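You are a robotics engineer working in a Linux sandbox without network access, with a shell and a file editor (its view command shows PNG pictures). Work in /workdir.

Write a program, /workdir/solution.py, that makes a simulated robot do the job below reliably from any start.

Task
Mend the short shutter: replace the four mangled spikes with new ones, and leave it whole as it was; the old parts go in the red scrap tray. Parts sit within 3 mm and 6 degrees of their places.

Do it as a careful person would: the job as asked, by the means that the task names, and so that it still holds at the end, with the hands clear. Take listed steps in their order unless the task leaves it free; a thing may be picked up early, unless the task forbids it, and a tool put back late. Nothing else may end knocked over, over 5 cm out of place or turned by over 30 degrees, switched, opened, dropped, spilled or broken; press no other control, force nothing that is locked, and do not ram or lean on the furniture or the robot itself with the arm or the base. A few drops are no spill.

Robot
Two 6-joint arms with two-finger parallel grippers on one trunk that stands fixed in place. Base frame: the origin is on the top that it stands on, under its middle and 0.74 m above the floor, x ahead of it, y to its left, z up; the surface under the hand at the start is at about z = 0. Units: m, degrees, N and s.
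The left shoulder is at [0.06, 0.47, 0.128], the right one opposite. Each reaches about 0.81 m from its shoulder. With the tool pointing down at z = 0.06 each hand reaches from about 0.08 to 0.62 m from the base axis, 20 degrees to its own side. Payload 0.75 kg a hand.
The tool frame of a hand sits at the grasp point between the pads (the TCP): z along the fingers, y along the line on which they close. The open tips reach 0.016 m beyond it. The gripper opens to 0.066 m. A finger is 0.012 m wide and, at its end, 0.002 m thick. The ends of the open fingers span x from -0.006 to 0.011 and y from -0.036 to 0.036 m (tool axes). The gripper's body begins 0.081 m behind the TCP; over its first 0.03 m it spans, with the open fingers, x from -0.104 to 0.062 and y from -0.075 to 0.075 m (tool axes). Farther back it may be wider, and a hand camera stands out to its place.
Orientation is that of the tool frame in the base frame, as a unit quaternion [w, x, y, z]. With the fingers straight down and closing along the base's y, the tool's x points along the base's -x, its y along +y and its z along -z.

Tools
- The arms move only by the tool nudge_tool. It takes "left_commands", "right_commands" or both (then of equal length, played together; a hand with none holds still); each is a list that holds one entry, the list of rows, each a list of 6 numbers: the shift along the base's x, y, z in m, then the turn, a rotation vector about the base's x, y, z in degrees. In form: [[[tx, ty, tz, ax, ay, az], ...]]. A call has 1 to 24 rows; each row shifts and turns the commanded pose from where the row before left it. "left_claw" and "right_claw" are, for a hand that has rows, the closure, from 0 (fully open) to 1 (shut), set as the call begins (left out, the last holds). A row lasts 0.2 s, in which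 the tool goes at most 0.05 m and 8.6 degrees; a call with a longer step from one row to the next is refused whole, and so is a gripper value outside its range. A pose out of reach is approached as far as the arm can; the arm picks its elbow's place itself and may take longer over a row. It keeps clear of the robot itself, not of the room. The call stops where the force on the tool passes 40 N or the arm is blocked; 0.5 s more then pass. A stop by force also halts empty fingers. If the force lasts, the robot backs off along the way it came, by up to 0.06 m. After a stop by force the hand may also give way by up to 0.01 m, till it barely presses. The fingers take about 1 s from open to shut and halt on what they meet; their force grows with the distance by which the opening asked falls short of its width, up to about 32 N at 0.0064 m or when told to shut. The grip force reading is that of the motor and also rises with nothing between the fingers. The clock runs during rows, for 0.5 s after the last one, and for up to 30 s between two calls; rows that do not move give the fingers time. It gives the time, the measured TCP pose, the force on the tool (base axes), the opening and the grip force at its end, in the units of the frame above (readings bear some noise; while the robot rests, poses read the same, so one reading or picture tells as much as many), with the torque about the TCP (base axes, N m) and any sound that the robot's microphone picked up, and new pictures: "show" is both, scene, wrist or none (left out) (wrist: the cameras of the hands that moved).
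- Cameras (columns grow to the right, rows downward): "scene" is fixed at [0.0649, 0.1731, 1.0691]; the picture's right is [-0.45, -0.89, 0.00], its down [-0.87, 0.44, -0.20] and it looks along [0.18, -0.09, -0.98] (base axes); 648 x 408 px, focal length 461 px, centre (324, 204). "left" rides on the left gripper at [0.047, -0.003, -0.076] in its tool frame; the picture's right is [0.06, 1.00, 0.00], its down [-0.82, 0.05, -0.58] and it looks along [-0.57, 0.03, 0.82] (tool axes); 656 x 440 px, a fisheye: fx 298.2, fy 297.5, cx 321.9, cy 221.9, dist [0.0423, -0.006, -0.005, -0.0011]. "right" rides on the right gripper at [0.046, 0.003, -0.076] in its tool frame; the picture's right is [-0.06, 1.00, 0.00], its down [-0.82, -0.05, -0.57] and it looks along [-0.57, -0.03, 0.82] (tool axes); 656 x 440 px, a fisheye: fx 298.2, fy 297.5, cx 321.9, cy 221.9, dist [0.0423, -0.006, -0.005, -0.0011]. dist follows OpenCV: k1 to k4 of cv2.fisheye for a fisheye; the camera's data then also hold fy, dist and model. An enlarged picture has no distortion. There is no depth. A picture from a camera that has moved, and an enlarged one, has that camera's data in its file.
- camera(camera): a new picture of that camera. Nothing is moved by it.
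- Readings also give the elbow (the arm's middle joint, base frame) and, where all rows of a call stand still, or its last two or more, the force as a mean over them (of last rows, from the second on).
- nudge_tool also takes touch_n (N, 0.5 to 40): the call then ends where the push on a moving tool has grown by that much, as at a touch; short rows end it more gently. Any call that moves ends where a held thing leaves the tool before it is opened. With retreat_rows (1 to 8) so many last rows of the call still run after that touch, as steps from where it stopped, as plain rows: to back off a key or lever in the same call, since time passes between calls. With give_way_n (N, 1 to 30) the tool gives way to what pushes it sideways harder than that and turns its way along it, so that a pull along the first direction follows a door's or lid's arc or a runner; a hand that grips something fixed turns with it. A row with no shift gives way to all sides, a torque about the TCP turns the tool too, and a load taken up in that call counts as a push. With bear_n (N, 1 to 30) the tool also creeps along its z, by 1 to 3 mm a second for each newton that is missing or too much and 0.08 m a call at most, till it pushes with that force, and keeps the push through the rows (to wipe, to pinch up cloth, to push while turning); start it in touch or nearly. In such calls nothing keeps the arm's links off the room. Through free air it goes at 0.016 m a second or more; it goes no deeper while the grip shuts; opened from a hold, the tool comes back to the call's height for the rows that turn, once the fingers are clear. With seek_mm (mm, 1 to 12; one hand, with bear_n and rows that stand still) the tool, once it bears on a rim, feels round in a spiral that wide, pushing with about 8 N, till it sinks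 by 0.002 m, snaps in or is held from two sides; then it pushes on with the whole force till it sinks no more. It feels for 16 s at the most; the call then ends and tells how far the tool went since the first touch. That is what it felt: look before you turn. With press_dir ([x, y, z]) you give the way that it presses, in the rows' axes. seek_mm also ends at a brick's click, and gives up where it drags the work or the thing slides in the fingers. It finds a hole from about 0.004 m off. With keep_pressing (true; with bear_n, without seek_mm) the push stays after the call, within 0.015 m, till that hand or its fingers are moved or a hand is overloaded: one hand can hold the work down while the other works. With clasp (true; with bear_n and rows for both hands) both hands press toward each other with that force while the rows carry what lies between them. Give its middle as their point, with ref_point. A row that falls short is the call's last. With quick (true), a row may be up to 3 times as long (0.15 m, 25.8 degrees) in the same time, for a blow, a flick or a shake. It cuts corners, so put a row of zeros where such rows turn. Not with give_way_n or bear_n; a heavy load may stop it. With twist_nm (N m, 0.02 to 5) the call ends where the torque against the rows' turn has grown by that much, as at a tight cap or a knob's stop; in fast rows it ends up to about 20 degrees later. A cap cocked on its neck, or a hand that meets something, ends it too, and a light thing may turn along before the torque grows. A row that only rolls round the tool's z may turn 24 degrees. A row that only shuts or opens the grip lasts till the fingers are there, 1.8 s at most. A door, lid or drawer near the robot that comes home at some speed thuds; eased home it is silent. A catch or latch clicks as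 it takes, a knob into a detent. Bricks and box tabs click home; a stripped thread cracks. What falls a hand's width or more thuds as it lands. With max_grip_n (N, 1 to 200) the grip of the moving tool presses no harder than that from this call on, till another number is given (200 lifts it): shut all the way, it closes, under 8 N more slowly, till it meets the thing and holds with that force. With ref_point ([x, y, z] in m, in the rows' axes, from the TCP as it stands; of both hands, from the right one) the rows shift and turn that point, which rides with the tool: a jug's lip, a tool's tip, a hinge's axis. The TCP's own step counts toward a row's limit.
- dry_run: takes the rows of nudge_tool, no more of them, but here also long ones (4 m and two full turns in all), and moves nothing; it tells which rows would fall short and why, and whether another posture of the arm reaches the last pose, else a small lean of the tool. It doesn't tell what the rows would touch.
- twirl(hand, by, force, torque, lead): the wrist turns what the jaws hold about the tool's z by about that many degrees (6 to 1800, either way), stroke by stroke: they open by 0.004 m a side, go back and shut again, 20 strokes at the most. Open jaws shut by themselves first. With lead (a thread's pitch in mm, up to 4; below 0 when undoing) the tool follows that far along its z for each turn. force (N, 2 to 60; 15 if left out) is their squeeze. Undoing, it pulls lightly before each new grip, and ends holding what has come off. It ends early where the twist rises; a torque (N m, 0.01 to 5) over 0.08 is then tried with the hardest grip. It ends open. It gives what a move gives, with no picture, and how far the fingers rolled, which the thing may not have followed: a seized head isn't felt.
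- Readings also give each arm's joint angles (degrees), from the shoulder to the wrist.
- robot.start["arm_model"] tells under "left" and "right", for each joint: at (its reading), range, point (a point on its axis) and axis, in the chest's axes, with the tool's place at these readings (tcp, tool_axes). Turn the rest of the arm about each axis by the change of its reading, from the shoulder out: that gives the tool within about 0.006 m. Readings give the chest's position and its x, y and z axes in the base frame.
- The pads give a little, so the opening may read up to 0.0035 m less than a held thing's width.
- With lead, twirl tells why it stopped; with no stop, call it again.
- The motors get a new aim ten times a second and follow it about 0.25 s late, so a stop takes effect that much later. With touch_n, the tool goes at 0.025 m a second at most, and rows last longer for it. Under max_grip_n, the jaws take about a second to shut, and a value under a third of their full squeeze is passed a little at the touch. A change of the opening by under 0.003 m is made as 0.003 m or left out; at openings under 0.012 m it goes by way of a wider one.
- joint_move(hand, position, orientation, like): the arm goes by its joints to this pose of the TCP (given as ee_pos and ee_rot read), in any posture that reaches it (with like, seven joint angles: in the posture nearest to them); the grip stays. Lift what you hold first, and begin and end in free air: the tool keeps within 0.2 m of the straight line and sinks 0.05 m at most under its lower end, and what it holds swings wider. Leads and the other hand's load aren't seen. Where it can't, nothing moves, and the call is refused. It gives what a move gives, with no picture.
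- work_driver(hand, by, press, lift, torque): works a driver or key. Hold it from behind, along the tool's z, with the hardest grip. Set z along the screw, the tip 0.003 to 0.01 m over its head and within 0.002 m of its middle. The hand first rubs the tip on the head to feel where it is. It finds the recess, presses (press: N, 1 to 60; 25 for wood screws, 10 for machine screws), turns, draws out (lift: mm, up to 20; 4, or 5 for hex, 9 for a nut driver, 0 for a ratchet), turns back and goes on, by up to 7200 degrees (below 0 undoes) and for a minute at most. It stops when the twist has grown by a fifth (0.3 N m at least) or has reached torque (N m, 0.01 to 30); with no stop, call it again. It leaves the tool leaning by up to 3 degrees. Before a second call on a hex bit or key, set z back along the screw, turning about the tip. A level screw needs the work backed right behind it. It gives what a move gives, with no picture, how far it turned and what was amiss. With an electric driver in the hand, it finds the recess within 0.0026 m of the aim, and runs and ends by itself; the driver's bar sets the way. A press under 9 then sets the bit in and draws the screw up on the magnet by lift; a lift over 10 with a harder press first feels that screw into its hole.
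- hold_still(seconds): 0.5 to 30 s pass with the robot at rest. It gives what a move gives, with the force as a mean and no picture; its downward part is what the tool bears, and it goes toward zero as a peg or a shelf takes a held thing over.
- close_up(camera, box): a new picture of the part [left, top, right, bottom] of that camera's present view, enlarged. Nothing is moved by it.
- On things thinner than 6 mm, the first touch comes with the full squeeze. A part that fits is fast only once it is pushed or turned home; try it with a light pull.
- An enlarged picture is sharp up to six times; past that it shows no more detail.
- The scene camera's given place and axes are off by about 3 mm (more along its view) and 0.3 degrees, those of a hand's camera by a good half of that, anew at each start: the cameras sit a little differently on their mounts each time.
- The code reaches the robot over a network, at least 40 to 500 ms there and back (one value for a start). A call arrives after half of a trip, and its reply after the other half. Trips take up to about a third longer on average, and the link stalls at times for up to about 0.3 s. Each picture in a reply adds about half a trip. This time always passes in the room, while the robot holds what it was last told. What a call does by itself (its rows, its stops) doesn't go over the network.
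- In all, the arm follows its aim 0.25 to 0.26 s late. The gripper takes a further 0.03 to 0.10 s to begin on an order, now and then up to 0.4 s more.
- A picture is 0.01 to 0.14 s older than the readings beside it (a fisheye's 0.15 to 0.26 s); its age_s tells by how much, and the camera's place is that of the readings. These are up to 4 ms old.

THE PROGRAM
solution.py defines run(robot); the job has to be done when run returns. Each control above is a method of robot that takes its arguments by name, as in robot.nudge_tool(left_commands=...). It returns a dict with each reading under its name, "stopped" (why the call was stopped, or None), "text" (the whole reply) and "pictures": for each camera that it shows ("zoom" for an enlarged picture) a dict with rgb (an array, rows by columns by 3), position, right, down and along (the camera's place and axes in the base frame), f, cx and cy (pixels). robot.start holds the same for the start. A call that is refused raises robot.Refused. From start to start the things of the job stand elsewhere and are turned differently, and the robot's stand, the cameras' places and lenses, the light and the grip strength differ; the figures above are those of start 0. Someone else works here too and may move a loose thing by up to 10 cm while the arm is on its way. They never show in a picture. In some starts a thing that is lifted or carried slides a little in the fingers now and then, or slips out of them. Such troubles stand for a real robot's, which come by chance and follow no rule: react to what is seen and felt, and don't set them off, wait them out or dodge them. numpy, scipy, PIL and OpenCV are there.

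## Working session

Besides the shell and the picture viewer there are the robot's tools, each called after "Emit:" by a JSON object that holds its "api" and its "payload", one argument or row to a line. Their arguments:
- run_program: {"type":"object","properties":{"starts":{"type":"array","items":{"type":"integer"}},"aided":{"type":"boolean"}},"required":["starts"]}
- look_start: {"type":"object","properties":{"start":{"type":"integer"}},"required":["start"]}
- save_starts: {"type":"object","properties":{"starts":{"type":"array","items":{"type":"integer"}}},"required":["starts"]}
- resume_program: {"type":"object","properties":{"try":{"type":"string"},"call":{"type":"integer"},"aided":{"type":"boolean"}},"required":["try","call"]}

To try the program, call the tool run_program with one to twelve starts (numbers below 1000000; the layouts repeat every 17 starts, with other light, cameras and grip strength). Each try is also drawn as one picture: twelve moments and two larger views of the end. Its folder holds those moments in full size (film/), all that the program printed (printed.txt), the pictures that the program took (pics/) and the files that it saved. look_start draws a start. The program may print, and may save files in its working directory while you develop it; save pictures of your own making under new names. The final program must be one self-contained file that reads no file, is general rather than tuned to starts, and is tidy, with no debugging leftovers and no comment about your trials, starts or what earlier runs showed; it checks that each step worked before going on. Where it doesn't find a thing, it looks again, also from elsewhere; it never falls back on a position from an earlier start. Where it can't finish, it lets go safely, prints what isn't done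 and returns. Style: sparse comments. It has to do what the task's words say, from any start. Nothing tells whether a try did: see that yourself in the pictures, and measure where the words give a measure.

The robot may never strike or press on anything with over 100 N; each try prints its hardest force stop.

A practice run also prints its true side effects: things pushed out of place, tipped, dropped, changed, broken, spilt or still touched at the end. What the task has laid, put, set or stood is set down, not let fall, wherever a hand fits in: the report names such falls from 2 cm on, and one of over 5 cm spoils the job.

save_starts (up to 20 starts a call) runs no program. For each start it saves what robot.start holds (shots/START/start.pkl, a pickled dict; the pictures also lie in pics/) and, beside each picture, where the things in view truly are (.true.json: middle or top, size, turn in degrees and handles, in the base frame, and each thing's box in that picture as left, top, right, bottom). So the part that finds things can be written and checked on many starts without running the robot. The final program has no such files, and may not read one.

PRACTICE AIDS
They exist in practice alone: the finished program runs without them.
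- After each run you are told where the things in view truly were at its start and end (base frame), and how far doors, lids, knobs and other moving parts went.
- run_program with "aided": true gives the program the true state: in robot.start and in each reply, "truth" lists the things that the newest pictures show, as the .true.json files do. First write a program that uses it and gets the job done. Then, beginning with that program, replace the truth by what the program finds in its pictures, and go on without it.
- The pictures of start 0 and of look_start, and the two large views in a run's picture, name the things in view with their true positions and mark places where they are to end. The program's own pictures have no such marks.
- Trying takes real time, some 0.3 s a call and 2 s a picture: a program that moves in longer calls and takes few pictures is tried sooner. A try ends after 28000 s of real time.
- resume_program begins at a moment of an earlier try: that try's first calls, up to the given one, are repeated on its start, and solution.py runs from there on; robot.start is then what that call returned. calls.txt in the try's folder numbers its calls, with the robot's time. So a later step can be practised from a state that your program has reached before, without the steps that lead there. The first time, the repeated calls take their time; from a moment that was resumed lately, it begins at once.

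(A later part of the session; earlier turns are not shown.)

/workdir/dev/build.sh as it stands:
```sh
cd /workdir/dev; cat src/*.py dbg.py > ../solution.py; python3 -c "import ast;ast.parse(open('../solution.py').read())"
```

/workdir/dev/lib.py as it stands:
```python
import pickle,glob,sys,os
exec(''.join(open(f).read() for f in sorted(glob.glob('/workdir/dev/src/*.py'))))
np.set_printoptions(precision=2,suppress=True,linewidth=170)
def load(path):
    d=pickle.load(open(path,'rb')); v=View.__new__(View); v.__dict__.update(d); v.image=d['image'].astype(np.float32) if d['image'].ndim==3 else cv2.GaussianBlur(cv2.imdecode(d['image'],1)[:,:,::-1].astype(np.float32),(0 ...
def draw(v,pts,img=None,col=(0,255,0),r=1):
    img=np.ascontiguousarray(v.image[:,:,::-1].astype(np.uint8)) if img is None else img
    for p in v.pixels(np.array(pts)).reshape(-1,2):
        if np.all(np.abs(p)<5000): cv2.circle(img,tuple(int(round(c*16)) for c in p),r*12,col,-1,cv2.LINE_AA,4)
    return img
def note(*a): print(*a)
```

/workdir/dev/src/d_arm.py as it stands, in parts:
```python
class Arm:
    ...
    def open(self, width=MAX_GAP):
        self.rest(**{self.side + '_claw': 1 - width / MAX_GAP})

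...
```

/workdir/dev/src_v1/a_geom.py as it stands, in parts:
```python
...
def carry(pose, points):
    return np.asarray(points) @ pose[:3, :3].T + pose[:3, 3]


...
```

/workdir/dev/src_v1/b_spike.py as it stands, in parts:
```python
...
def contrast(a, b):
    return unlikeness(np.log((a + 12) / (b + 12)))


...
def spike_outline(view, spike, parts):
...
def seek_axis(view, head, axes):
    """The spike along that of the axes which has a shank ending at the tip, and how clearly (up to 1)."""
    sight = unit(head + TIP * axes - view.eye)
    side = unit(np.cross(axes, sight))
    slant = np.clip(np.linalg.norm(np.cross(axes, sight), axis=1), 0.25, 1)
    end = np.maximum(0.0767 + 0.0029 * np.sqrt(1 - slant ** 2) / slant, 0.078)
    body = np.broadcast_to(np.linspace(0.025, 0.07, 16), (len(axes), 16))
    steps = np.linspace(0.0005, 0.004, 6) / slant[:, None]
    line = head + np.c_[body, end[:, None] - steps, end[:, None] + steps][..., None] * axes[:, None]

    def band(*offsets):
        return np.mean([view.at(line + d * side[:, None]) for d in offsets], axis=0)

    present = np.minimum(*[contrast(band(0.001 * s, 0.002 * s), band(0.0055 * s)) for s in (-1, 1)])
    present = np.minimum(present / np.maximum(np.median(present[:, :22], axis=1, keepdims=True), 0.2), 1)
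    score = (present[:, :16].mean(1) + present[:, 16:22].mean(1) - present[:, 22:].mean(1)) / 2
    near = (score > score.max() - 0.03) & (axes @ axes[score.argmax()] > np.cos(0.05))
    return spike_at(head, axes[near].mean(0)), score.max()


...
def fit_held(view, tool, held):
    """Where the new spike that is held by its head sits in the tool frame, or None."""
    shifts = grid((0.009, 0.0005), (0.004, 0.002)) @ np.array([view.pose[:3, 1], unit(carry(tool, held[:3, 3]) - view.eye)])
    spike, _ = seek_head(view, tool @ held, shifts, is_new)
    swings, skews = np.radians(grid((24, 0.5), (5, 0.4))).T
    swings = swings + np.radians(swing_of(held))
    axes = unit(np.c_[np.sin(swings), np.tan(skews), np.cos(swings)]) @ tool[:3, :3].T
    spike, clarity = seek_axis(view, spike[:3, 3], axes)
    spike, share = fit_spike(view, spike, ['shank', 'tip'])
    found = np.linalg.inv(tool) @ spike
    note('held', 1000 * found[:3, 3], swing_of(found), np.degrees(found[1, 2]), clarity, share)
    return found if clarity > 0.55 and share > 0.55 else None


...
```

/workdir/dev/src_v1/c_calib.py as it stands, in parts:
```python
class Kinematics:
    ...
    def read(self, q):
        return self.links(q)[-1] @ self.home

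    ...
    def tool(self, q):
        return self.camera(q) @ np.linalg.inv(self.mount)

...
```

View /workdir/runs/012_start0/film.png

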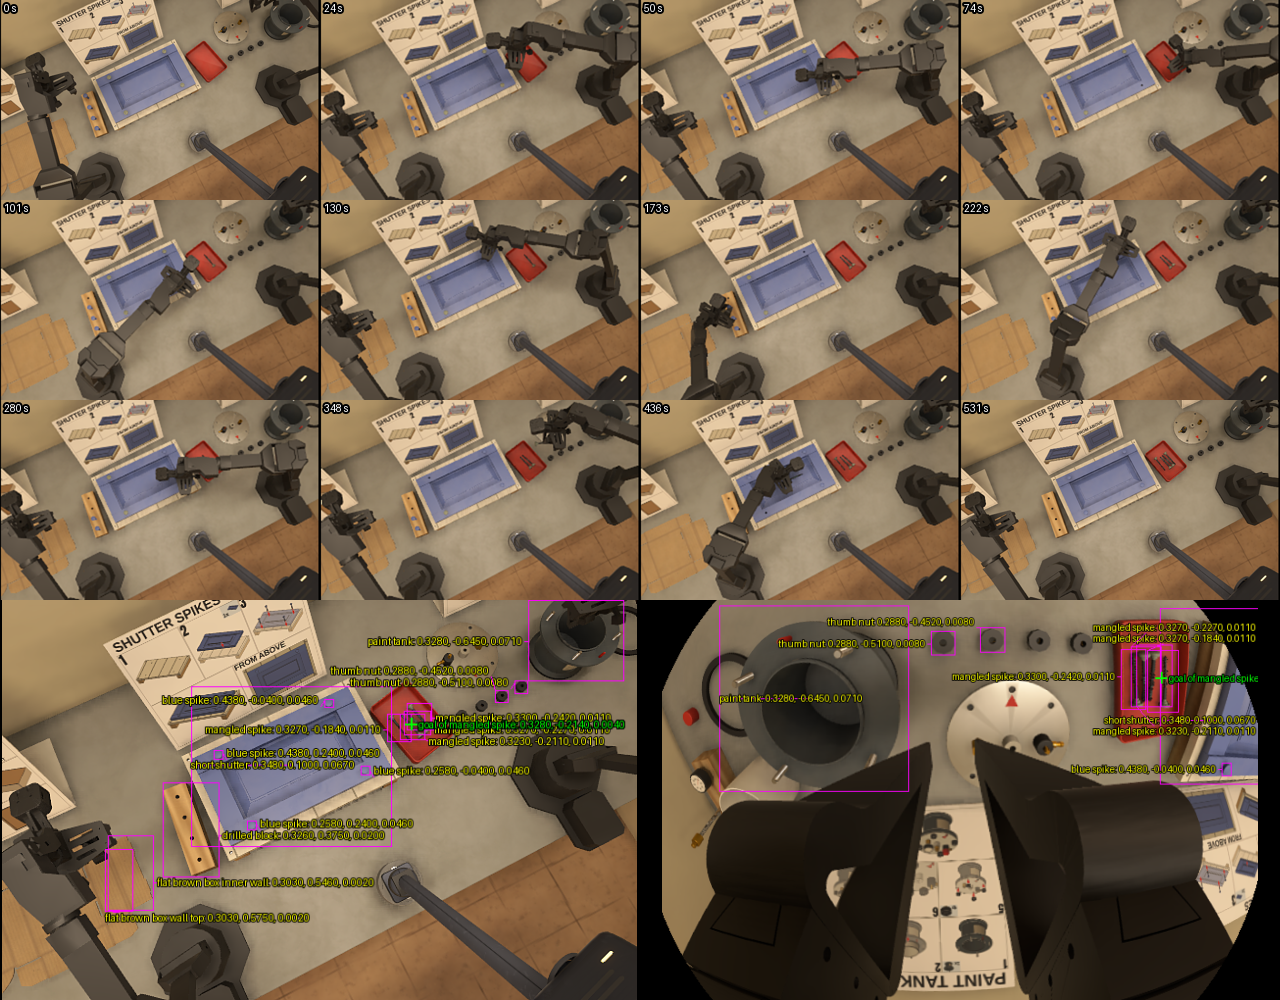

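```bash
cd /workdir/dev; grep -B1 '^held' ../runs/012_start0/log.txt | grep zoom | tr -d '\n'; cat > t_held.py <<'EOF'
from lib import *
import re
def cases(runs):
    for run in runs:
        L=open(f'../runs/{run}/log.txt').read().split('\n')
        for i,l in enumerate(L):
            if l.startswith('held'):
                j=i
                while 'zoom' not in L[j]: j-=1
                yield run,L[j].split()[-1],l
if __name__=='__main__':
    ims=[]
    for run,name,l in list(cases(sys.argv[1].split(',')))[int(sys.argv[2]):int(sys.argv[3])]:
        v=load(f'../runs/{run}/{name}.pkl'); h=fit_held(v,v.tool,v.held)
        img=np.ascontiguousarray(np.clip(v.image[:,:,::-1]*1.5,0,255).astype(np.uint8))
        if h is not None:
            sp=v.tool@h; pts=spike_outline(v,sp,['shank','tip'])[0]; img=draw(v,carry(sp,pts),img)
        w=img.shape[1]; img=img[:,w//4:3*w//4]; ims.append(cv2.resize(img,(300,600),interpolation=cv2.INTER_AREA))
    cv2.imwrite('/tmp/m.png',np.hstack(ims))
EOF
python3 t_held.py 012_start0 1 6
```

```text
  zoom v014_z  zoom v021_z  zoom v023_z  zoom v025_z  zoom v027_z  zoom v029_z  zoom v031_z  zoom v033_z  zoom v035_z  zoom v037_z  zoom v050_z  zoom v061_zheld [-0.77  1.18 12.43] 32.38101902482564 -3.5924653635455517 0.7854174 0.55
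held [2.17 0.1  6.32] 38.18826852798151 0.44507930615787245 0.8108957 0.7804878048780488
held [3.22 1.32 6.75] 28.37341568005046 -3.588565501175089 0.79488474 0.5625
held [1.53 0.98 8.7 ] 31.63473398219854 -2.3154492236987534 0.78712696 0.620253164556962
held [2.17 0.11 6.33] 38.178793495505744 0.4521737760610174 0.9061649 0.8227848101265823
```

View /tmp/m.png

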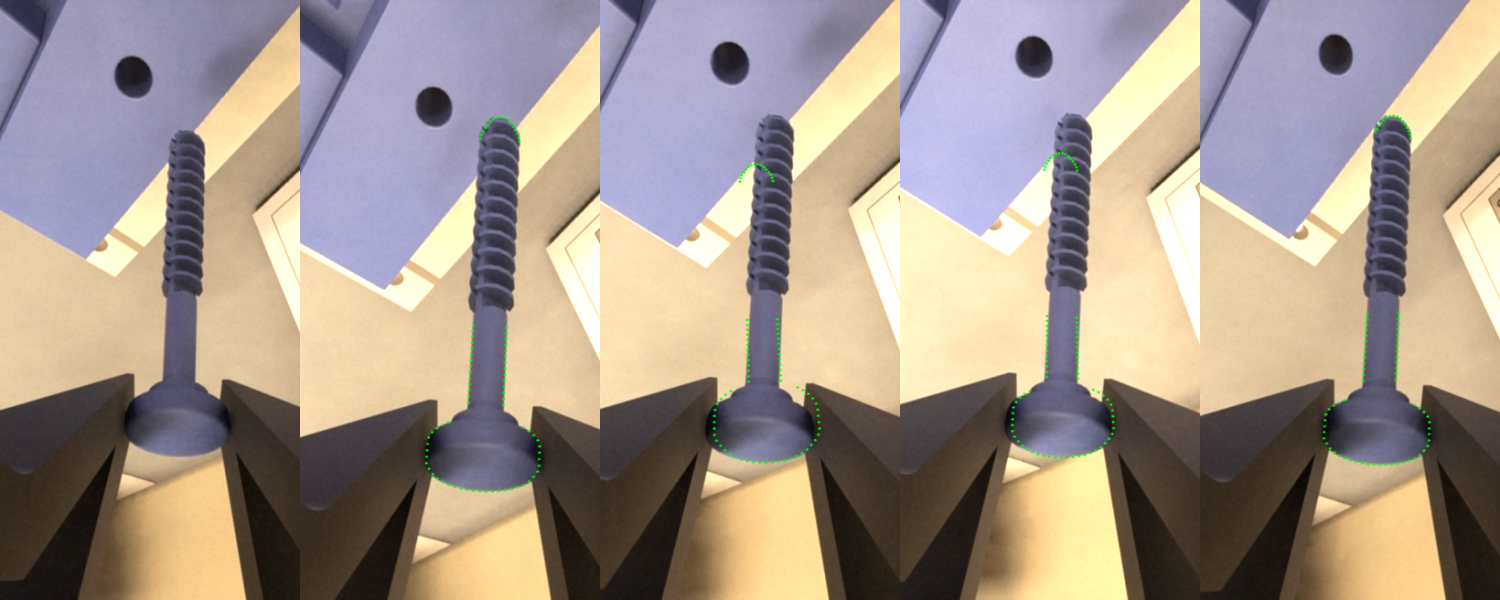

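```bash
cd /workdir/dev; python3 - <<'EOF'
p='src/b_spike.py'; s=open(p).read()
s=s.replace('''    present = np.minimum(*[contrast(band(0.001 * s, 0.002 * s), band(0.0055 * s)) for s in (-1, 1)])
    present = np.minimum(present / np.maximum(np.median(present[:, :22], axis=1, keepdims=True), 0.2), 1)
''','''    present = np.minimum(*[contrast(band(0.001 * s, 0.002 * s), band(0.0055 * s)) for s in (-1, 1)])
    core = band(-0.001, 0, 0.001)
    foreign = contrast(core, np.median(core[:, :16], axis=1, keepdims=True))
    present = np.minimum(present / 0.25, 1) * np.clip(2 - foreign / 0.35, 0, 1)
''')
open(p,'w').write(s)
EOF
cat > t_held2.py <<'EOF'
from t_held import *
import lib
for run,name,l in cases(sys.argv[1].split(',')):
    v=load(f'../runs/{run}/{name}.pkl'); o=[]
    lib.note=lambda *a:o.append(a); h=fit_held(v,v.tool,v.held); a=o[-1]
    print(run[:3],name,'was',l.split(']')[1],'| now',a[1],*['%.2f'%x for x in a[2:]],'' if h is not None else 'NONE')
EOF
python3 t_held2.py 009_start0,011_start0,012_start0
```

```text
009 v014_z was  34.13 -0.76 0.92 0.73 | now [3.13 0.09 5.77] 28.06 0.34 0.92 0.79 
009 v016_z was  28.01 0.33 0.91 0.79 | now [3.16 0.12 5.72] 28.04 0.35 0.99 0.79 
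009 v018_z was  28.05 0.33 0.90 0.81 | now [3.18 0.11 5.56] 28.04 0.34 0.99 0.76 
009 v020_z was  34.64 1.10 0.88 0.73 | now [3.32 0.19 5.29] 28.86 -0.04 0.81 0.70 
009 v022_z was  27.99 0.39 0.90 0.78 | now [3.14 0.1  5.75] 28.07 0.39 1.00 0.77 
009 v024_z was  28.04 0.37 0.91 0.81 | now [3.18 0.11 5.62] 28.05 0.40 0.99 0.81 
009 v026_z was  28.14 0.37 0.91 0.81 | now [3.12 0.13 5.82] 28.16 0.37 0.99 0.81 
009 v033_z was  28.47 0.74 0.88 0.81 | now [2.24 0.09 5.99] 28.50 0.74 0.98 0.82 
009 v035_z was  27.02 0.58 0.85 0.85 | now [2.34 0.08 5.83] 27.00 0.57 0.99 0.85 
009 v037_z was  21.05 1.21 0.79 0.59 | now [2.28 0.08 5.96] 27.58 0.68 0.98 0.83 
011 v014_z was  26.50 -0.22 0.92 0.81 | now [5.01 0.24 8.47] 26.52 -0.22 1.00 0.81 
011 v016_z was  27.10 -0.08 0.86 0.82 | now [4.97 0.18 8.49] 27.11 -0.07 0.99 0.82 
011 v018_z was  26.58 -0.16 0.92 0.80 | now [4.96 0.18 8.5 ] 26.61 -0.17 0.99 0.81 
011 v020_z was  27.04 -0.09 0.89 0.81 | now [4.99 0.18 8.53] 27.02 -0.10 0.99 0.79 
011 v022_z was  25.75 -0.19 0.92 0.80 | now [4.98 0.19 8.49] 25.76 -0.19 0.99 0.80 
012 v014_z was  27.10 0.80 0.90 0.82 | now [5.41 0.16 8.25] 27.03 0.80 1.00 0.82 
012 v021_z was  32.37 -3.65 0.79 0.59 | now [2.58 0.28 6.07] 35.86 -0.43 1.00 0.76 
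012 v023_z was  37.70 0.82 0.84 0.76 | now [2.28 0.11 6.08] 38.48 0.35 0.99 0.76 
012 v025_z was  28.82 -3.83 0.81 0.53 | now [2.35 0.11 5.93] 38.47 0.35 1.00 0.80 
012 v027_z was  30.38 -2.29 0.80 0.65 | now [2.36 0.12 5.92] 38.37 0.36 0.99 0.79 
012 v029_z was  38.16 0.48 0.92 0.79 | now [2.27 0.12 6.12] 38.42 0.42 1.00 0.75 
012 v031_z was  29.57 -2.75 0.81 0.59 | now [2.39 0.14 5.92] 38.36 0.31 0.99 0.78 
012 v033_z was  41.43 2.12 0.84 0.70 | now [1.84 0.12 6.3 ] 41.54 0.62 0.97 0.81 
012 v035_z was  34.04 -2.07 0.81 0.57 | now [2.   0.1  5.95] 41.73 0.69 0.98 0.74 
012 v037_z was  41.79 0.68 0.95 0.76 | now [1.93 0.12 6.07] 41.80 0.69 1.00 0.76 
012 v050_z was  20.53 -0.14 0.87 0.81 | now [3.86 0.17 7.23] 20.54 -0.14 0.97 0.80 
012 v061_z was  20.41 2.55 0.94 0.82 | now [4.49 0.16 6.44] 20.41 2.56 1.00 0.82 
```

```bash
cd /workdir/dev; sed -i 's/return found if clarity > 0.55 and share > 0.55 else None/return found if clarity > 0.7 and share > 0.62 else None/' src/b_spike.py; sh build.sh; cat > summ.sh <<'EOF'
for d in "$@"; do echo "#### $d"; grep -n -E 'TROUBLE|STOP|SHORT|False|thud|Traceback' /workdir/runs/$d/log.txt | cut -c1-${W:-170} | head -${N:-14}; done
EOF
```

```text
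(no output)
```

Emit:
{"api": "run_program", "payload": {
  "starts": [1,2,4,12,6,9],
  "aided": true
}}

```text
start 1: the program ran to its end; ended at 474 s after 262 calls; force stops 0; side effects: none; picture: runs/013_start1/film.png
truly, at the start (base frame, m): short shutter middle [0.348, 0.15, 0.067], turned -90.0 degrees; blue spike middle [0.248, 0.493, 0.045], turned -112.0 degrees; blue spike middle [0.294, 0.475, 0.045], turned -112.0 degrees; blue spike middle [0.343, 0.456, 0.045], turned -112.0 degrees; blue spike middle [0.393, 0.436, 0.045], turned -112.0 degrees; mangled spike middle [0.258, 0.29, 0.046], turned -90.0 degrees; mangled spike middle [0.438, 0.29, 0.046], turned -90.0 degrees; mangled spike middle [0.258, 0.01, 0.046], turned -90.0 degrees; mangled spike middle [0.438, 0.01, 0.046], turned -90.0 degrees; spike tray top [0.41, -0.157, 0.004], turned -91.0 degrees; paint tank middle [0.328, -0.595, 0.071], turned -90.0 degrees; thumb nut middle [0.288, -0.46, 0.008], turned -90.0 degrees; tank cover middle [0.433, -0.375, 0.02], turned -90.0 degrees; thumb nut middle [0.288, -0.402, 0.008], turned -90.0 degrees; thumb nut middle [0.288, -0.344, 0.008], turned -90.0 degrees; thumb nut middle [0.288, -0.286, 0.008], turned -90.0 degrees
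truly, at the end (base frame, m): short shutter middle [0.349, 0.15, 0.067], turned -90.0 degrees; blue spike middle [0.258, 0.29, 0.046], turned -115.0 degrees; blue spike middle [0.438, 0.29, 0.046], turned -116.0 degrees; blue spike middle [0.438, 0.01, 0.046], turned -125.0 degrees; blue spike middle [0.258, 0.01, 0.046], turned 162.0 degrees; mangled spike middle [0.408, -0.142, 0.011], turned 85.0 degrees; mangled spike middle [0.402, -0.174, 0.011], turned 81.0 degrees; mangled spike middle [0.396, -0.183, 0.011], turned 115.0 degrees; mangled spike middle [0.405, -0.202, 0.011], turned 98.0 degrees; spike tray top [0.405, -0.163, 0.004], turned -90.0 degrees; paint tank middle [0.328, -0.595, 0.071], turned -90.0 degrees; drilled block middle [0.317, 0.467, 0.02], turned -112.0 degrees; thumb nut middle [0.288, -0.46, 0.008], turned -90.0 degrees; flat brown box inner wall middle [0.303, 0.596, 0.002], turned to -0.0 degrees (shut 90.0, open 0.0); thumb nut middle [0.288, -0.402, 0.008], turned -90.0 degrees; flat brown box wall top middle [0.303, 0.625, 0.002], turned to -0.0 degrees (shut 90.0, open 0.0)
truly, parts that move: flat brown box inner wall turns from 90 (shut) to 0 (open) degrees: -0 at the start, -0 to -0 on the way, -0 at the end; flat brown box wall top turns from 90 (shut) to 0 (open) degrees: -0 at the start, -0 to -0 on the way, -0 at the end; flat brown box front wall turns from 90 (shut) to 0 (open) degrees: -0 at the start, -0 to -0 on the way, -0 at the end; flat brown box left front ear turns from 90 (shut) to 0 (open) degrees: -0 at the start, -0 to -0 on the way, -0 at the end; flat brown box right front ear turns from 90 (shut) to 0 (open) degrees: -0 at the start, -0 to -0 on the way, -0 at the end

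start 2: the program ran to its end; ended at 511 s after 264 calls; force stops 0; side effects: none; picture: runs/013_start2/film.png
truly, at the start (base frame, m): short shutter middle [0.298, 0.15, 0.067], turned -90.0 degrees; blue spike middle [0.208, 0.439, 0.045], turned -65.0 degrees; blue spike middle [0.253, 0.459, 0.045], turned -65.0 degrees; blue spike middle [0.3, 0.481, 0.045], turned -65.0 degrees; blue spike middle [0.349, 0.504, 0.045], turned -65.0 degrees; mangled spike middle [0.208, 0.29, 0.046], turned -90.0 degrees; mangled spike middle [0.388, 0.29, 0.046], turned -90.0 degrees; mangled spike middle [0.208, 0.01, 0.046], turned -90.0 degrees; mangled spike middle [0.388, 0.01, 0.046], turned -90.0 degrees; spike tray top [0.326, -0.176, 0.004], turned -99.0 degrees; tank cover middle [0.383, -0.375, 0.02], turned -90.0 degrees; paint tank middle [0.278, -0.595, 0.071], turned -90.0 degrees; thumb nut middle [0.238, -0.46, 0.008], turned -90.0 degrees; leaflet middle [0.592, -0.595, 0.133], turned -90.0 degrees; thumb nut middle [0.238, -0.402, 0.008], turned -90.0 degrees; thumb nut middle [0.238, -0.344, 0.008], turned -90.0 degrees
truly, at the end (base frame, m): short shutter middle [0.298, 0.15, 0.067], turned -90.0 degrees; blue spike middle [0.208, 0.29, 0.046], turned -49.0 degrees; blue spike middle [0.388, 0.29, 0.046], turned -35.0 degrees; blue spike middle [0.388, 0.01, 0.046], turned -79.0 degrees; blue spike middle [0.208, 0.01, 0.046], turned 176.0 degrees; mangled spike middle [0.323, -0.202, 0.011], turned 95.0 degrees; mangled spike middle [0.328, -0.157, 0.011], turned 81.0 degrees; mangled spike middle [0.314, -0.181, 0.011], turned -94.0 degrees; mangled spike middle [0.335, -0.22, 0.011], turned 110.0 degrees; spike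 tray top [0.326, -0.177, 0.004], turned -99.0 degrees; paint tank middle [0.278, -0.595, 0.071], turned -90.0 degrees; drilled block middle [0.278, 0.471, 0.02], turned -65.0 degrees; thumb nut middle [0.238, -0.46, 0.008], turned -90.0 degrees; thumb nut middle [0.238, -0.402, 0.008], turned -90.0 degrees; flat brown box inner wall middle [0.253, 0.596, 0.002], turned to -0.0 degrees (shut 90.0, open 0.0); flat brown box wall top middle [0.253, 0.625, 0.002], turned to -0.0 degrees (shut 90.0, open 0.0)
truly, parts that move: flat brown box inner wall turns from 90 (shut) to 0 (open) degrees: -0 at the start, -0 to -0 on the way, -0 at the end; flat brown box wall top turns from 90 (shut) to 0 (open) degrees: -0 at the start, -0 to -0 on the way, -0 at the end; flat brown box front wall turns from 90 (shut) to 0 (open) degrees: -0 at the start, -0 to -0 on the way, -0 at the end; flat brown box right front ear turns from 90 (shut) to 0 (open) degrees: -0 at the start, -0 to -0 on the way, -0 at the end; flat brown box left front ear turns from 90 (shut) to 0 (open) degrees: -0 at the start, -0 to -0 on the way, -0 at the end

start 4: the program ran to its end; ended at 119 s after 72 calls; force stops 0; side effects: spike is still touched; picture: runs/013_start4/film.png
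truly, at the start (base frame, m): short shutter middle [0.348, 0.0, 0.067], turned -90.0 degrees; blue spike middle [0.187, 0.33, 0.045], turned -88.0 degrees; blue spike middle [0.236, 0.331, 0.045], turned -88.0 degrees; blue spike middle [0.288, 0.333, 0.045], turned -88.0 degrees; blue spike middle [0.343, 0.334, 0.045], turned -88.0 degrees; mangled spike middle [0.258, 0.14, 0.046], turned -90.0 degrees; mangled spike middle [0.438, 0.14, 0.046], turned -90.0 degrees; mangled spike middle [0.258, -0.14, 0.046], turned -90.0 degrees; mangled spike middle [0.438, -0.14, 0.046], turned -90.0 degrees; spike tray top [0.296, -0.314, 0.004], turned -94.0 degrees; drilled block middle [0.264, 0.332, 0.02], turned -88.0 degrees; flat brown box inner wall middle [0.303, 0.446, 0.002], turned to -0.0 degrees (shut 90.0, open 0.0); flat brown box wall top middle [0.303, 0.475, 0.002], turned to -0.0 degrees (shut 90.0, open 0.0); leaflet middle [0.602, -0.045, 0.133], turned -90.0 degrees; flat brown box front wall middle [0.303, 0.505, 0.002], turned to -0.0 degrees (shut 90.0, open 0.0); flat brown box right front ear middle [0.416, 0.506, 0.002], turned to -0.0 degrees (shut 90.0, open 0.0)
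truly, at the end (base frame, m): short shutter middle [0.348, 0.0, 0.067], turned -90.0 degrees; blue spike middle [0.185, 0.329, 0.045], turned -89.0 degrees; blue spike middle [0.235, 0.331, 0.045], turned -89.0 degrees; blue spike middle [0.287, 0.332, 0.045], turned -89.0 degrees; blue spike middle [0.286, 0.495, 0.257], turned -29.0 degrees; mangled spike middle [0.258, 0.14, 0.046], turned -90.0 degrees; mangled spike middle [0.438, 0.14, 0.046], turned -90.0 degrees; mangled spike middle [0.292, -0.335, 0.011], turned -114.0 degrees; mangled spike middle [0.438, -0.14, 0.046], turned -90.0 degrees; spike tray top [0.296, -0.314, 0.004], turned -94.0 degrees; thumb nut middle [0.288, -0.494, 0.008], turned -90.0 degrees; thumb nut middle [0.288, -0.552, 0.008], turned -90.0 degrees; thumb nut middle [0.288, -0.436, 0.008], turned -90.0 degrees; thumb nut middle [0.288, -0.61, 0.008], turned -90.0 degrees; flat brown box front wall middle [0.303, 0.505, 0.002], turned to -0.0 degrees (shut 90.0, open 0.0); flat brown box wall top middle [0.303, 0.475, 0.002], turned to -0.0 degrees (shut 90.0, open 0.0)
truly, parts that move: flat brown box inner wall turns from 90 (shut) to 0 (open) degrees: -0 at the start, -0 to -0 on the way, -0 at the end; flat brown box wall top turns from 90 (shut) to 0 (open) degrees: -0 at the start, -0 to -0 on the way, -0 at the end; flat brown box front wall turns from 90 (shut) to 0 (open) degrees: -0 at the start, -0 to -0 on the way, -0 at the end; flat brown box right front ear turns from 90 (shut) to 0 (open) degrees: -0 at the start, -0 to -0 on the way, -0 at the end; flat brown box left front ear turns from 90 (shut) to 0 (open) degrees: -0 at the start, -0 to -0 on the way, -0 at the end
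Not finished: the spike or its hole is not in sight

start 12: the program ran to its end; ended at 519 s after 289 calls; force stops 0; side effects: none; picture: runs/013_start12/film.png
truly, at the start (base frame, m): short shutter middle [0.348, 0.05, 0.067], turned -90.0 degrees; blue spike middle [0.165, 0.312, 0.045], turned -85.0 degrees; blue spike middle [0.214, 0.317, 0.045], turned -85.0 degrees; blue spike middle [0.266, 0.322, 0.045], turned -85.0 degrees; blue spike middle [0.32, 0.327, 0.045], turned -85.0 degrees; mangled spike middle [0.258, 0.19, 0.046], turned -90.0 degrees; mangled spike middle [0.438, 0.19, 0.046], turned -90.0 degrees; mangled spike middle [0.258, -0.09, 0.046], turned -90.0 degrees; mangled spike middle [0.438, -0.09, 0.046], turned -90.0 degrees; spike tray top [0.46, -0.245, 0.004], turned -87.0 degrees; drilled block middle [0.241, 0.32, 0.02], turned -85.0 degrees; flat brown box inner wall middle [0.303, 0.496, 0.002], turned to -0.0 degrees (shut 90.0, open 0.0); flat brown box wall top middle [0.303, 0.525, 0.002], turned to -0.0 degrees (shut 90.0, open 0.0); flat brown box front wall middle [0.303, 0.555, 0.002], turned to -0.0 degrees (shut 90.0, open 0.0); flat brown box right front ear middle [0.416, 0.556, 0.002], turned to -0.0 degrees (shut 90.0, open 0.0); red scrap tray middle [0.46, -0.245, 0.014], turned -87.0 degrees
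truly, at the end (base frame, m): short shutter middle [0.348, 0.05, 0.067], turned -90.0 degrees; blue spike middle [0.258, 0.19, 0.046], turned -49.0 degrees; blue spike middle [0.438, 0.19, 0.046], turned -110.0 degrees; blue spike middle [0.258, -0.09, 0.046], turned -81.0 degrees; blue spike middle [0.438, -0.09, 0.046], turned -154.0 degrees; mangled spike middle [0.471, -0.273, 0.017], turned 80.0 degrees; mangled spike middle [0.459, -0.22, 0.011], turned 97.0 degrees; mangled spike middle [0.466, -0.252, 0.011], turned -118.0 degrees; mangled spike middle [0.462, -0.276, 0.011], turned -105.0 degrees; spike tray top [0.462, -0.245, 0.004], turned -87.0 degrees; flat brown box inner wall middle [0.303, 0.496, 0.002], turned to -0.0 degrees (shut 90.0, open 0.0); flat brown box wall top middle [0.303, 0.525, 0.002], turned to -0.0 degrees (shut 90.0, open 0.0); thumb nut middle [0.288, -0.502, 0.008], turned -90.0 degrees; flat brown box front wall middle [0.303, 0.555, 0.002], turned to -0.0 degrees (shut 90.0, open 0.0); thumb nut middle [0.288, -0.444, 0.008], turned -90.0 degrees; thumb nut middle [0.288, -0.56, 0.008], turned -90.0 degrees
truly, parts that move: flat brown box inner wall turns from 90 (shut) to 0 (open) degrees: -0 at the start, -0 to -0 on the way, -0 at the end; flat brown box wall top turns from 90 (shut) to 0 (open) degrees: -0 at the start, -0 to -0 on the way, -0 at the end; flat brown box front wall turns from 90 (shut) to 0 (open) degrees: -0 at the start, -0 to -0 on the way, -0 at the end; flat brown box right front ear turns from 90 (shut) to 0 (open) degrees: -0 at the start, -0 to -0 on the way, -0 at the end; flat brown box left front ear turns from 90 (shut) to 0 (open) degrees: -0 at the start, -0 to -0 on the way, -0 at the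 end

start 6: the program ran to its end; ended at 455 s after 258 calls; force stops 0; side effects: none; picture: runs/013_start6/film.png
truly, at the start (base frame, m): short shutter middle [0.348, 0.1, 0.067], turned -90.0 degrees; blue spike middle [0.23, 0.418, 0.045], turned -107.0 degrees; blue spike middle [0.277, 0.403, 0.045], turned -107.0 degrees; blue spike middle [0.327, 0.388, 0.045], turned -107.0 degrees; blue spike middle [0.379, 0.372, 0.045], turned -107.0 degrees; mangled spike middle [0.258, 0.24, 0.046], turned -90.0 degrees; mangled spike middle [0.438, 0.24, 0.046], turned -90.0 degrees; mangled spike middle [0.258, -0.04, 0.046], turned -90.0 degrees; mangled spike middle [0.438, -0.04, 0.046], turned -90.0 degrees; spike tray top [0.437, -0.243, 0.004], turned -85.0 degrees; tank cover middle [0.433, -0.425, 0.02], turned -90.0 degrees; thumb nut middle [0.288, -0.452, 0.008], turned -90.0 degrees; thumb nut middle [0.288, -0.51, 0.008], turned -90.0 degrees; thumb nut middle [0.288, -0.394, 0.008], turned -90.0 degrees; paint tank middle [0.328, -0.645, 0.071], turned -90.0 degrees; thumb nut middle [0.288, -0.336, 0.008], turned -90.0 degrees
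truly, at the end (base frame, m): short shutter middle [0.349, 0.101, 0.067], turned -90.0 degrees; blue spike middle [0.258, 0.24, 0.046], turned -82.0 degrees; blue spike middle [0.438, 0.24, 0.046], turned -76.0 degrees; blue spike middle [0.438, -0.04, 0.046], turned -92.0 degrees; blue spike middle [0.258, -0.04, 0.046], turned -175.0 degrees; mangled spike middle [0.439, -0.275, 0.011], turned 101.0 degrees; mangled spike middle [0.437, -0.212, 0.011], turned 96.0 degrees; mangled spike middle [0.439, -0.258, 0.011], turned -91.0 degrees; mangled spike middle [0.438, -0.24, 0.011], turned -91.0 degrees; spike tray top [0.439, -0.247, 0.004], turned -85.0 degrees; drilled block middle [0.303, 0.396, 0.02], turned -108.0 degrees; paint tank middle [0.328, -0.645, 0.071], turned -90.0 degrees; flat brown box inner wall middle [0.303, 0.546, 0.002], turned to -0.0 degrees (shut 90.0, open 0.0); thumb nut middle [0.288, -0.51, 0.008], turned -90.0 degrees; flat brown box wall top middle [0.303, 0.575, 0.002], turned to -0.0 degrees (shut 90.0, open 0.0); thumb nut middle [0.288, -0.452, 0.008], turned -90.0 degrees
truly, parts that move: flat brown box inner wall turns from 90 (shut) to 0 (open) degrees: -0 at the start, -0 to -0 on the way, -0 at the end; flat brown box wall top turns from 90 (shut) to 0 (open) degrees: -0 at the start, -0 to -0 on the way, -0 at the end; flat brown box front wall turns from 90 (shut) to 0 (open) degrees: -0 at the start, -0 to -0 on the way, -0 at the end; flat brown box left front ear turns from 90 (shut) to 0 (open) degrees: -0 at the start, -0 to -0 on the way, -0 at the end; flat brown box right front ear turns from 90 (shut) to 0 (open) degrees: -0 at the start, -0 to -0 on the way, -0 at the end

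start 9: the program ran to its end; ended at 533 s after 273 calls; force stops 0; side effects: none; picture: runs/013_start9/film.png
truly, at the start (base frame, m): short shutter middle [0.348, 0.1, 0.067], turned -90.0 degrees; blue spike middle [0.353, 0.448, 0.045], turned -107.0 degrees; blue spike middle [0.401, 0.433, 0.045], turned -107.0 degrees; blue spike middle [0.451, 0.418, 0.045], turned -107.0 degrees; blue spike middle [0.503, 0.403, 0.045], turned -107.0 degrees; mangled spike middle [0.258, 0.24, 0.046], turned -90.0 degrees; mangled spike middle [0.438, 0.24, 0.046], turned -90.0 degrees; mangled spike middle [0.258, -0.04, 0.046], turned -90.0 degrees; mangled spike middle [0.438, -0.04, 0.046], turned -90.0 degrees; spike tray top [0.281, -0.229, 0.004], turned -84.0 degrees; red scrap tray middle [0.281, -0.229, 0.014], turned -84.0 degrees; leaflet middle [0.607, -0.01, 0.133], turned -88.0 degrees; drilled block middle [0.427, 0.425, 0.02], turned -107.0 degrees; thumb nut middle [0.288, -0.336, 0.008], turned -90.0 degrees; flat brown box inner wall middle [0.303, 0.546, 0.002], turned to -0.0 degrees (shut 90.0, open 0.0); flat brown box wall top middle [0.303, 0.575, 0.002], turned to -0.0 degrees (shut 90.0, open 0.0)
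truly, at the end (base frame, m): short shutter middle [0.348, 0.1, 0.067], turned -90.0 degrees; blue spike middle [0.258, 0.24, 0.046], turned -168.0 degrees; blue spike middle [0.438, -0.04, 0.046], turned 170.0 degrees; mangled spike middle [0.282, -0.225, 0.011], turned 96.0 degrees; mangled spike middle [0.277, -0.204, 0.011], turned 99.0 degrees; mangled spike middle [0.267, -0.262, 0.011], turned -103.0 degrees; mangled spike middle [0.28, -0.249, 0.011], turned -88.0 degrees; spike tray top [0.281, -0.228, 0.004], turned -84.0 degrees; thumb nut middle [0.288, -0.51, 0.008], turned -90.0 degrees; paint tank middle [0.328, -0.645, 0.071], turned -90.0 degrees; thumb nut middle [0.288, -0.452, 0.008], turned -90.0 degrees; flat brown box inner wall middle [0.303, 0.546, 0.002], turned to -0.0 degrees (shut 90.0, open 0.0); flat brown box wall top middle [0.303, 0.575, 0.002], turned to -0.0 degrees (shut 90.0, open 0.0); thumb nut middle [0.288, -0.394, 0.008], turned -90.0 degrees; flat brown box front wall middle [0.303, 0.605, 0.002], turned to -0.0 degrees (shut 90.0, open 0.0); drilled block middle [0.426, 0.426, 0.02], turned -107.0 degrees
truly, parts that move: flat brown box inner wall turns from 90 (shut) to 0 (open) degrees: -0 at the start, -0 to -0 on the way, -0 at the end; flat brown box wall top turns from 90 (shut) to 0 (open) degrees: -0 at the start, -0 to -0 on the way, -0 at the end; flat brown box front wall turns from 90 (shut) to 0 (open) degrees: -0 at the start, -0 to -0 on the way, -0 at the end; flat brown box left front ear turns from 90 (shut) to 0 (open) degrees: -0 at the start, -0 to -0 on the way, -0 at the end; flat brown box right front ear turns from 90 (shut) to 0 (open) degrees: -0 at the start, -0 to -0 on the way, -0 at the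 end
```

```bash
cd /workdir/dev; sh summ.sh 013_start1 013_start2 013_start4 013_start12 013_start6 013_start9; grep -E '^held|^hole' ../runs/013_start4/log.txt; for s in 1 2 12 6 9; do grep -E '^pressed' ../runs/013_start$s/log.txt | tr '\n' ' '; echo; done; grep -h '^held' ../runs/013_start{1,2,12,6,9}/log.txt | tr '\n' ' ' | sed 's/held//g'
```

```text
#### 013_start1
110:  look v015_r False 112 0.69 [-0.59 -0.03  0.53  0.11 -0.21 -0.04] 3.81
#### 013_start2
72:  look v011_l False 30 1.00 [-2.41  1.12 -0.74  0.17  0.22 -0.05] 1.94
#### 013_start4
91:TROUBLE insert the spike or its hole is not in sight
102:TROUBLE insert the spike or its hole is not in sight
113:TROUBLE insert the spike or its hole is not in sight
124:TROUBLE insert the spike or its hole is not in sight
142:TROUBLE insert the spike or its hole is not in sight
#### 013_start12
#### 013_start6
155:  look v020_l False 50 0.72 [-0.48  0.22  0.24 -0.01 -0.04 -0.01] 0.49
#### 013_start9
146:  look v018_l False 52 1.00 [-0.11  0.12 -0.49  0.07  0.04  0.02] 0.43
154:  look v020_l False 37 1.00 [-0.04  0.12 -0.27  0.05  0.03  0.01] 0.21
165:  look v023_l False 6 1.00 [-0.13  0.26 -0.13  0.03  0.03  0.01] 0.15
held [ 0.47 -0.09  9.35] 28.93 -5.66 0.66 0.62
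hole [ 0.36 -0.13  0.  ]
held [ 1.71 -0.16  7.13] 30.16 -5.67 0.69 0.55
hole [0.27 0.   0.  ]
held [ 2.14 -0.51  6.54] 29.45 -5.06 0.68 0.56
hole [ 0.2 -0.  -0. ]
held [ 2.82 -0.22  4.53] 33.73 -5.74 0.65 0.65
hole [ 0.27 -0.04  0.  ]
held [ 3.59 -0.27  3.66] 32.07 -5.53 0.72 0.70
hole [ 0.35 -0.05  0.  ]
held [ 2.92 -0.43  4.3 ] 34.31 -4.95 0.73 0.61
hole [-0.05 -0.05  0.  ]
pressed 26 snap 0.38 pressed 16 snap 0.56 pressed 16 snap 0.86 pressed 8 snap 0.59 
pressed 8 snap 1.60 pressed 26 snap 1.31 pressed 26 snap 2.17 pressed 8 snap 0.96 
pressed 16 snap 0.26 pressed 16 snap 1.27 pressed 26 snap 1.75 pressed 26 snap 1.32 
pressed 8 snap 1.03 pressed 16 snap 0.61 pressed 8 snap 2.03 pressed 8 snap 0.96 
pressed 26 snap 0.56 pressed 16 snap 1.32 pressed 8 snap 1.12 pressed 8 snap 1.08 
 [3.82 0.13 5.38] 24.14 1.77 0.91 0.87  [5.02 0.23 6.2 ] 26.52 0.33 0.96 0.90  [3.77 0.39 5.87] 18.75 -0.38 0.97 0.81  [3.97 0.44 5.16] 17.93 -2.85 0.97 0.89  [5.55 0.34 7.27] 26.97 -0.24 0.98 0.81  [4.8  0.34 6.04] 24.24 1.72 0.98 0.82  [3.88 0.18 5.22] 21.97 0.88 0.99 0.76  [3.36 0.54 5.16] 8.50 -4.26 0.99 0.76  [2.44 0.33 5.09] 31.47 0.55 0.83 0.78  [ 4.55 -0.04 10.18] 22.38 0.33 1.00 0.82  [5.44 0.31 7.61] 27.90 -0.22 0.90 0.82  [4.14 0.31 6.84] 20.19 0.63 0.97 0.79  [3.85 0.35 6.86] 17.24 -4.81 0.97 0.79  [3.41 0.39 5.35] 28.18 1.16 0.98 0.82  [4.64 0.33 7.22] 35.80 0.60 1.00 0.81  [3.8  0.38 5.11] 22.03 -0.10 0.99 0.76  [4.2  0.23 4.4 ] 21.37 -3.91 1.00 0.79  [3.27 0.17 6.28] 26.66 0.07 0.99 0.77  [2.76 0.33 7.56] 36.07 -2.02 0.95 0.72  [4.23 0.28 6.64] 23.33 0.33 0.97 0.79  [4.17 0.28 6.59] 23.91 0.85 0.99 0.84 
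```

```bash
cd /workdir/dev; python3 t_held.py 013_start4 0 4
```

```text
held [ 2.65 -0.24  4.78] 33.791393877385985 -5.470991469258278 0.67427695 0.620253164556962
held [ 2.09 -0.44  6.56] 29.234068172673247 -4.509127438501965 0.70219547 0.525
held [ 2.   -0.19  6.01] 29.58776244713476 -5.278220164563492 0.6888259 0.4375
held [0.32 0.93 8.73] 22.88417143940232 -5.239153503675057 0.6328678 0.5866666666666667
```

View /tmp/m.png

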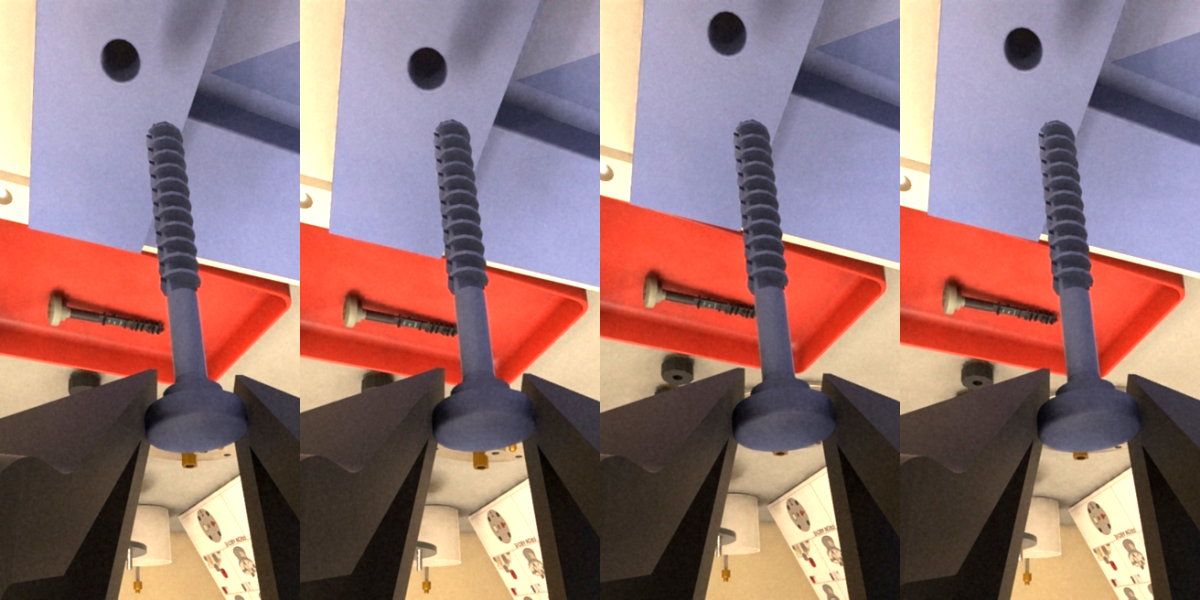

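```bash
cd /workdir/dev; sed -i 's/grid((24, 0.5), (5, 0.4))/grid((24, 0.6), (13, 0.5))/' src/b_spike.py; time python3 t_held2.py 013_start4,013_start12; sh build.sh
```

```text
013 v014_z was  28.93 -5.66 0.66 0.62 | now [2.84 0.39 3.82] 37.73 -7.79 0.98 0.74 
013 v016_z was  30.16 -5.67 0.69 0.55 | now [2.89 0.37 3.72] 37.66 -7.75 0.98 0.76 
013 v018_z was  29.45 -5.06 0.68 0.56 | now [4.65 0.25 1.32] 35.88 -7.72 0.97 0.68 
013 v020_z was  33.73 -5.74 0.65 0.65 | now [2.86 0.4  3.72] 37.77 -7.85 0.99 0.73 
013 v022_z was  32.07 -5.53 0.72 0.70 | now [2.92 0.42 3.68] 37.71 -7.91 0.97 0.79 
013 v024_z was  34.31 -4.95 0.73 0.61 | now [2.67 0.42 4.09] 37.83 -7.98 0.96 0.73 
013 v014_z was  31.47 0.55 0.83 0.78 | now [2.45 0.33 5.09] 31.46 0.55 0.89 0.77 
013 v021_z was  22.38 0.33 1.00 0.82 | now [ 4.52 -0.02 10.2 ] 22.38 0.34 1.00 0.84 
013 v025_z was  27.90 -0.22 0.90 0.82 | now [5.47 0.31 7.56] 27.89 -0.24 0.87 0.82 
013 v038_z was  20.19 0.63 0.97 0.79 | now [4.14 0.32 6.83] 20.19 0.63 0.95 0.79 
013 v049_z was  17.24 -4.81 0.97 0.79 | now [3.9  0.35 6.79] 17.19 -4.79 0.98 0.79 
real	0m1.871s
user	0m1.826s
sys	0m0.234s
```

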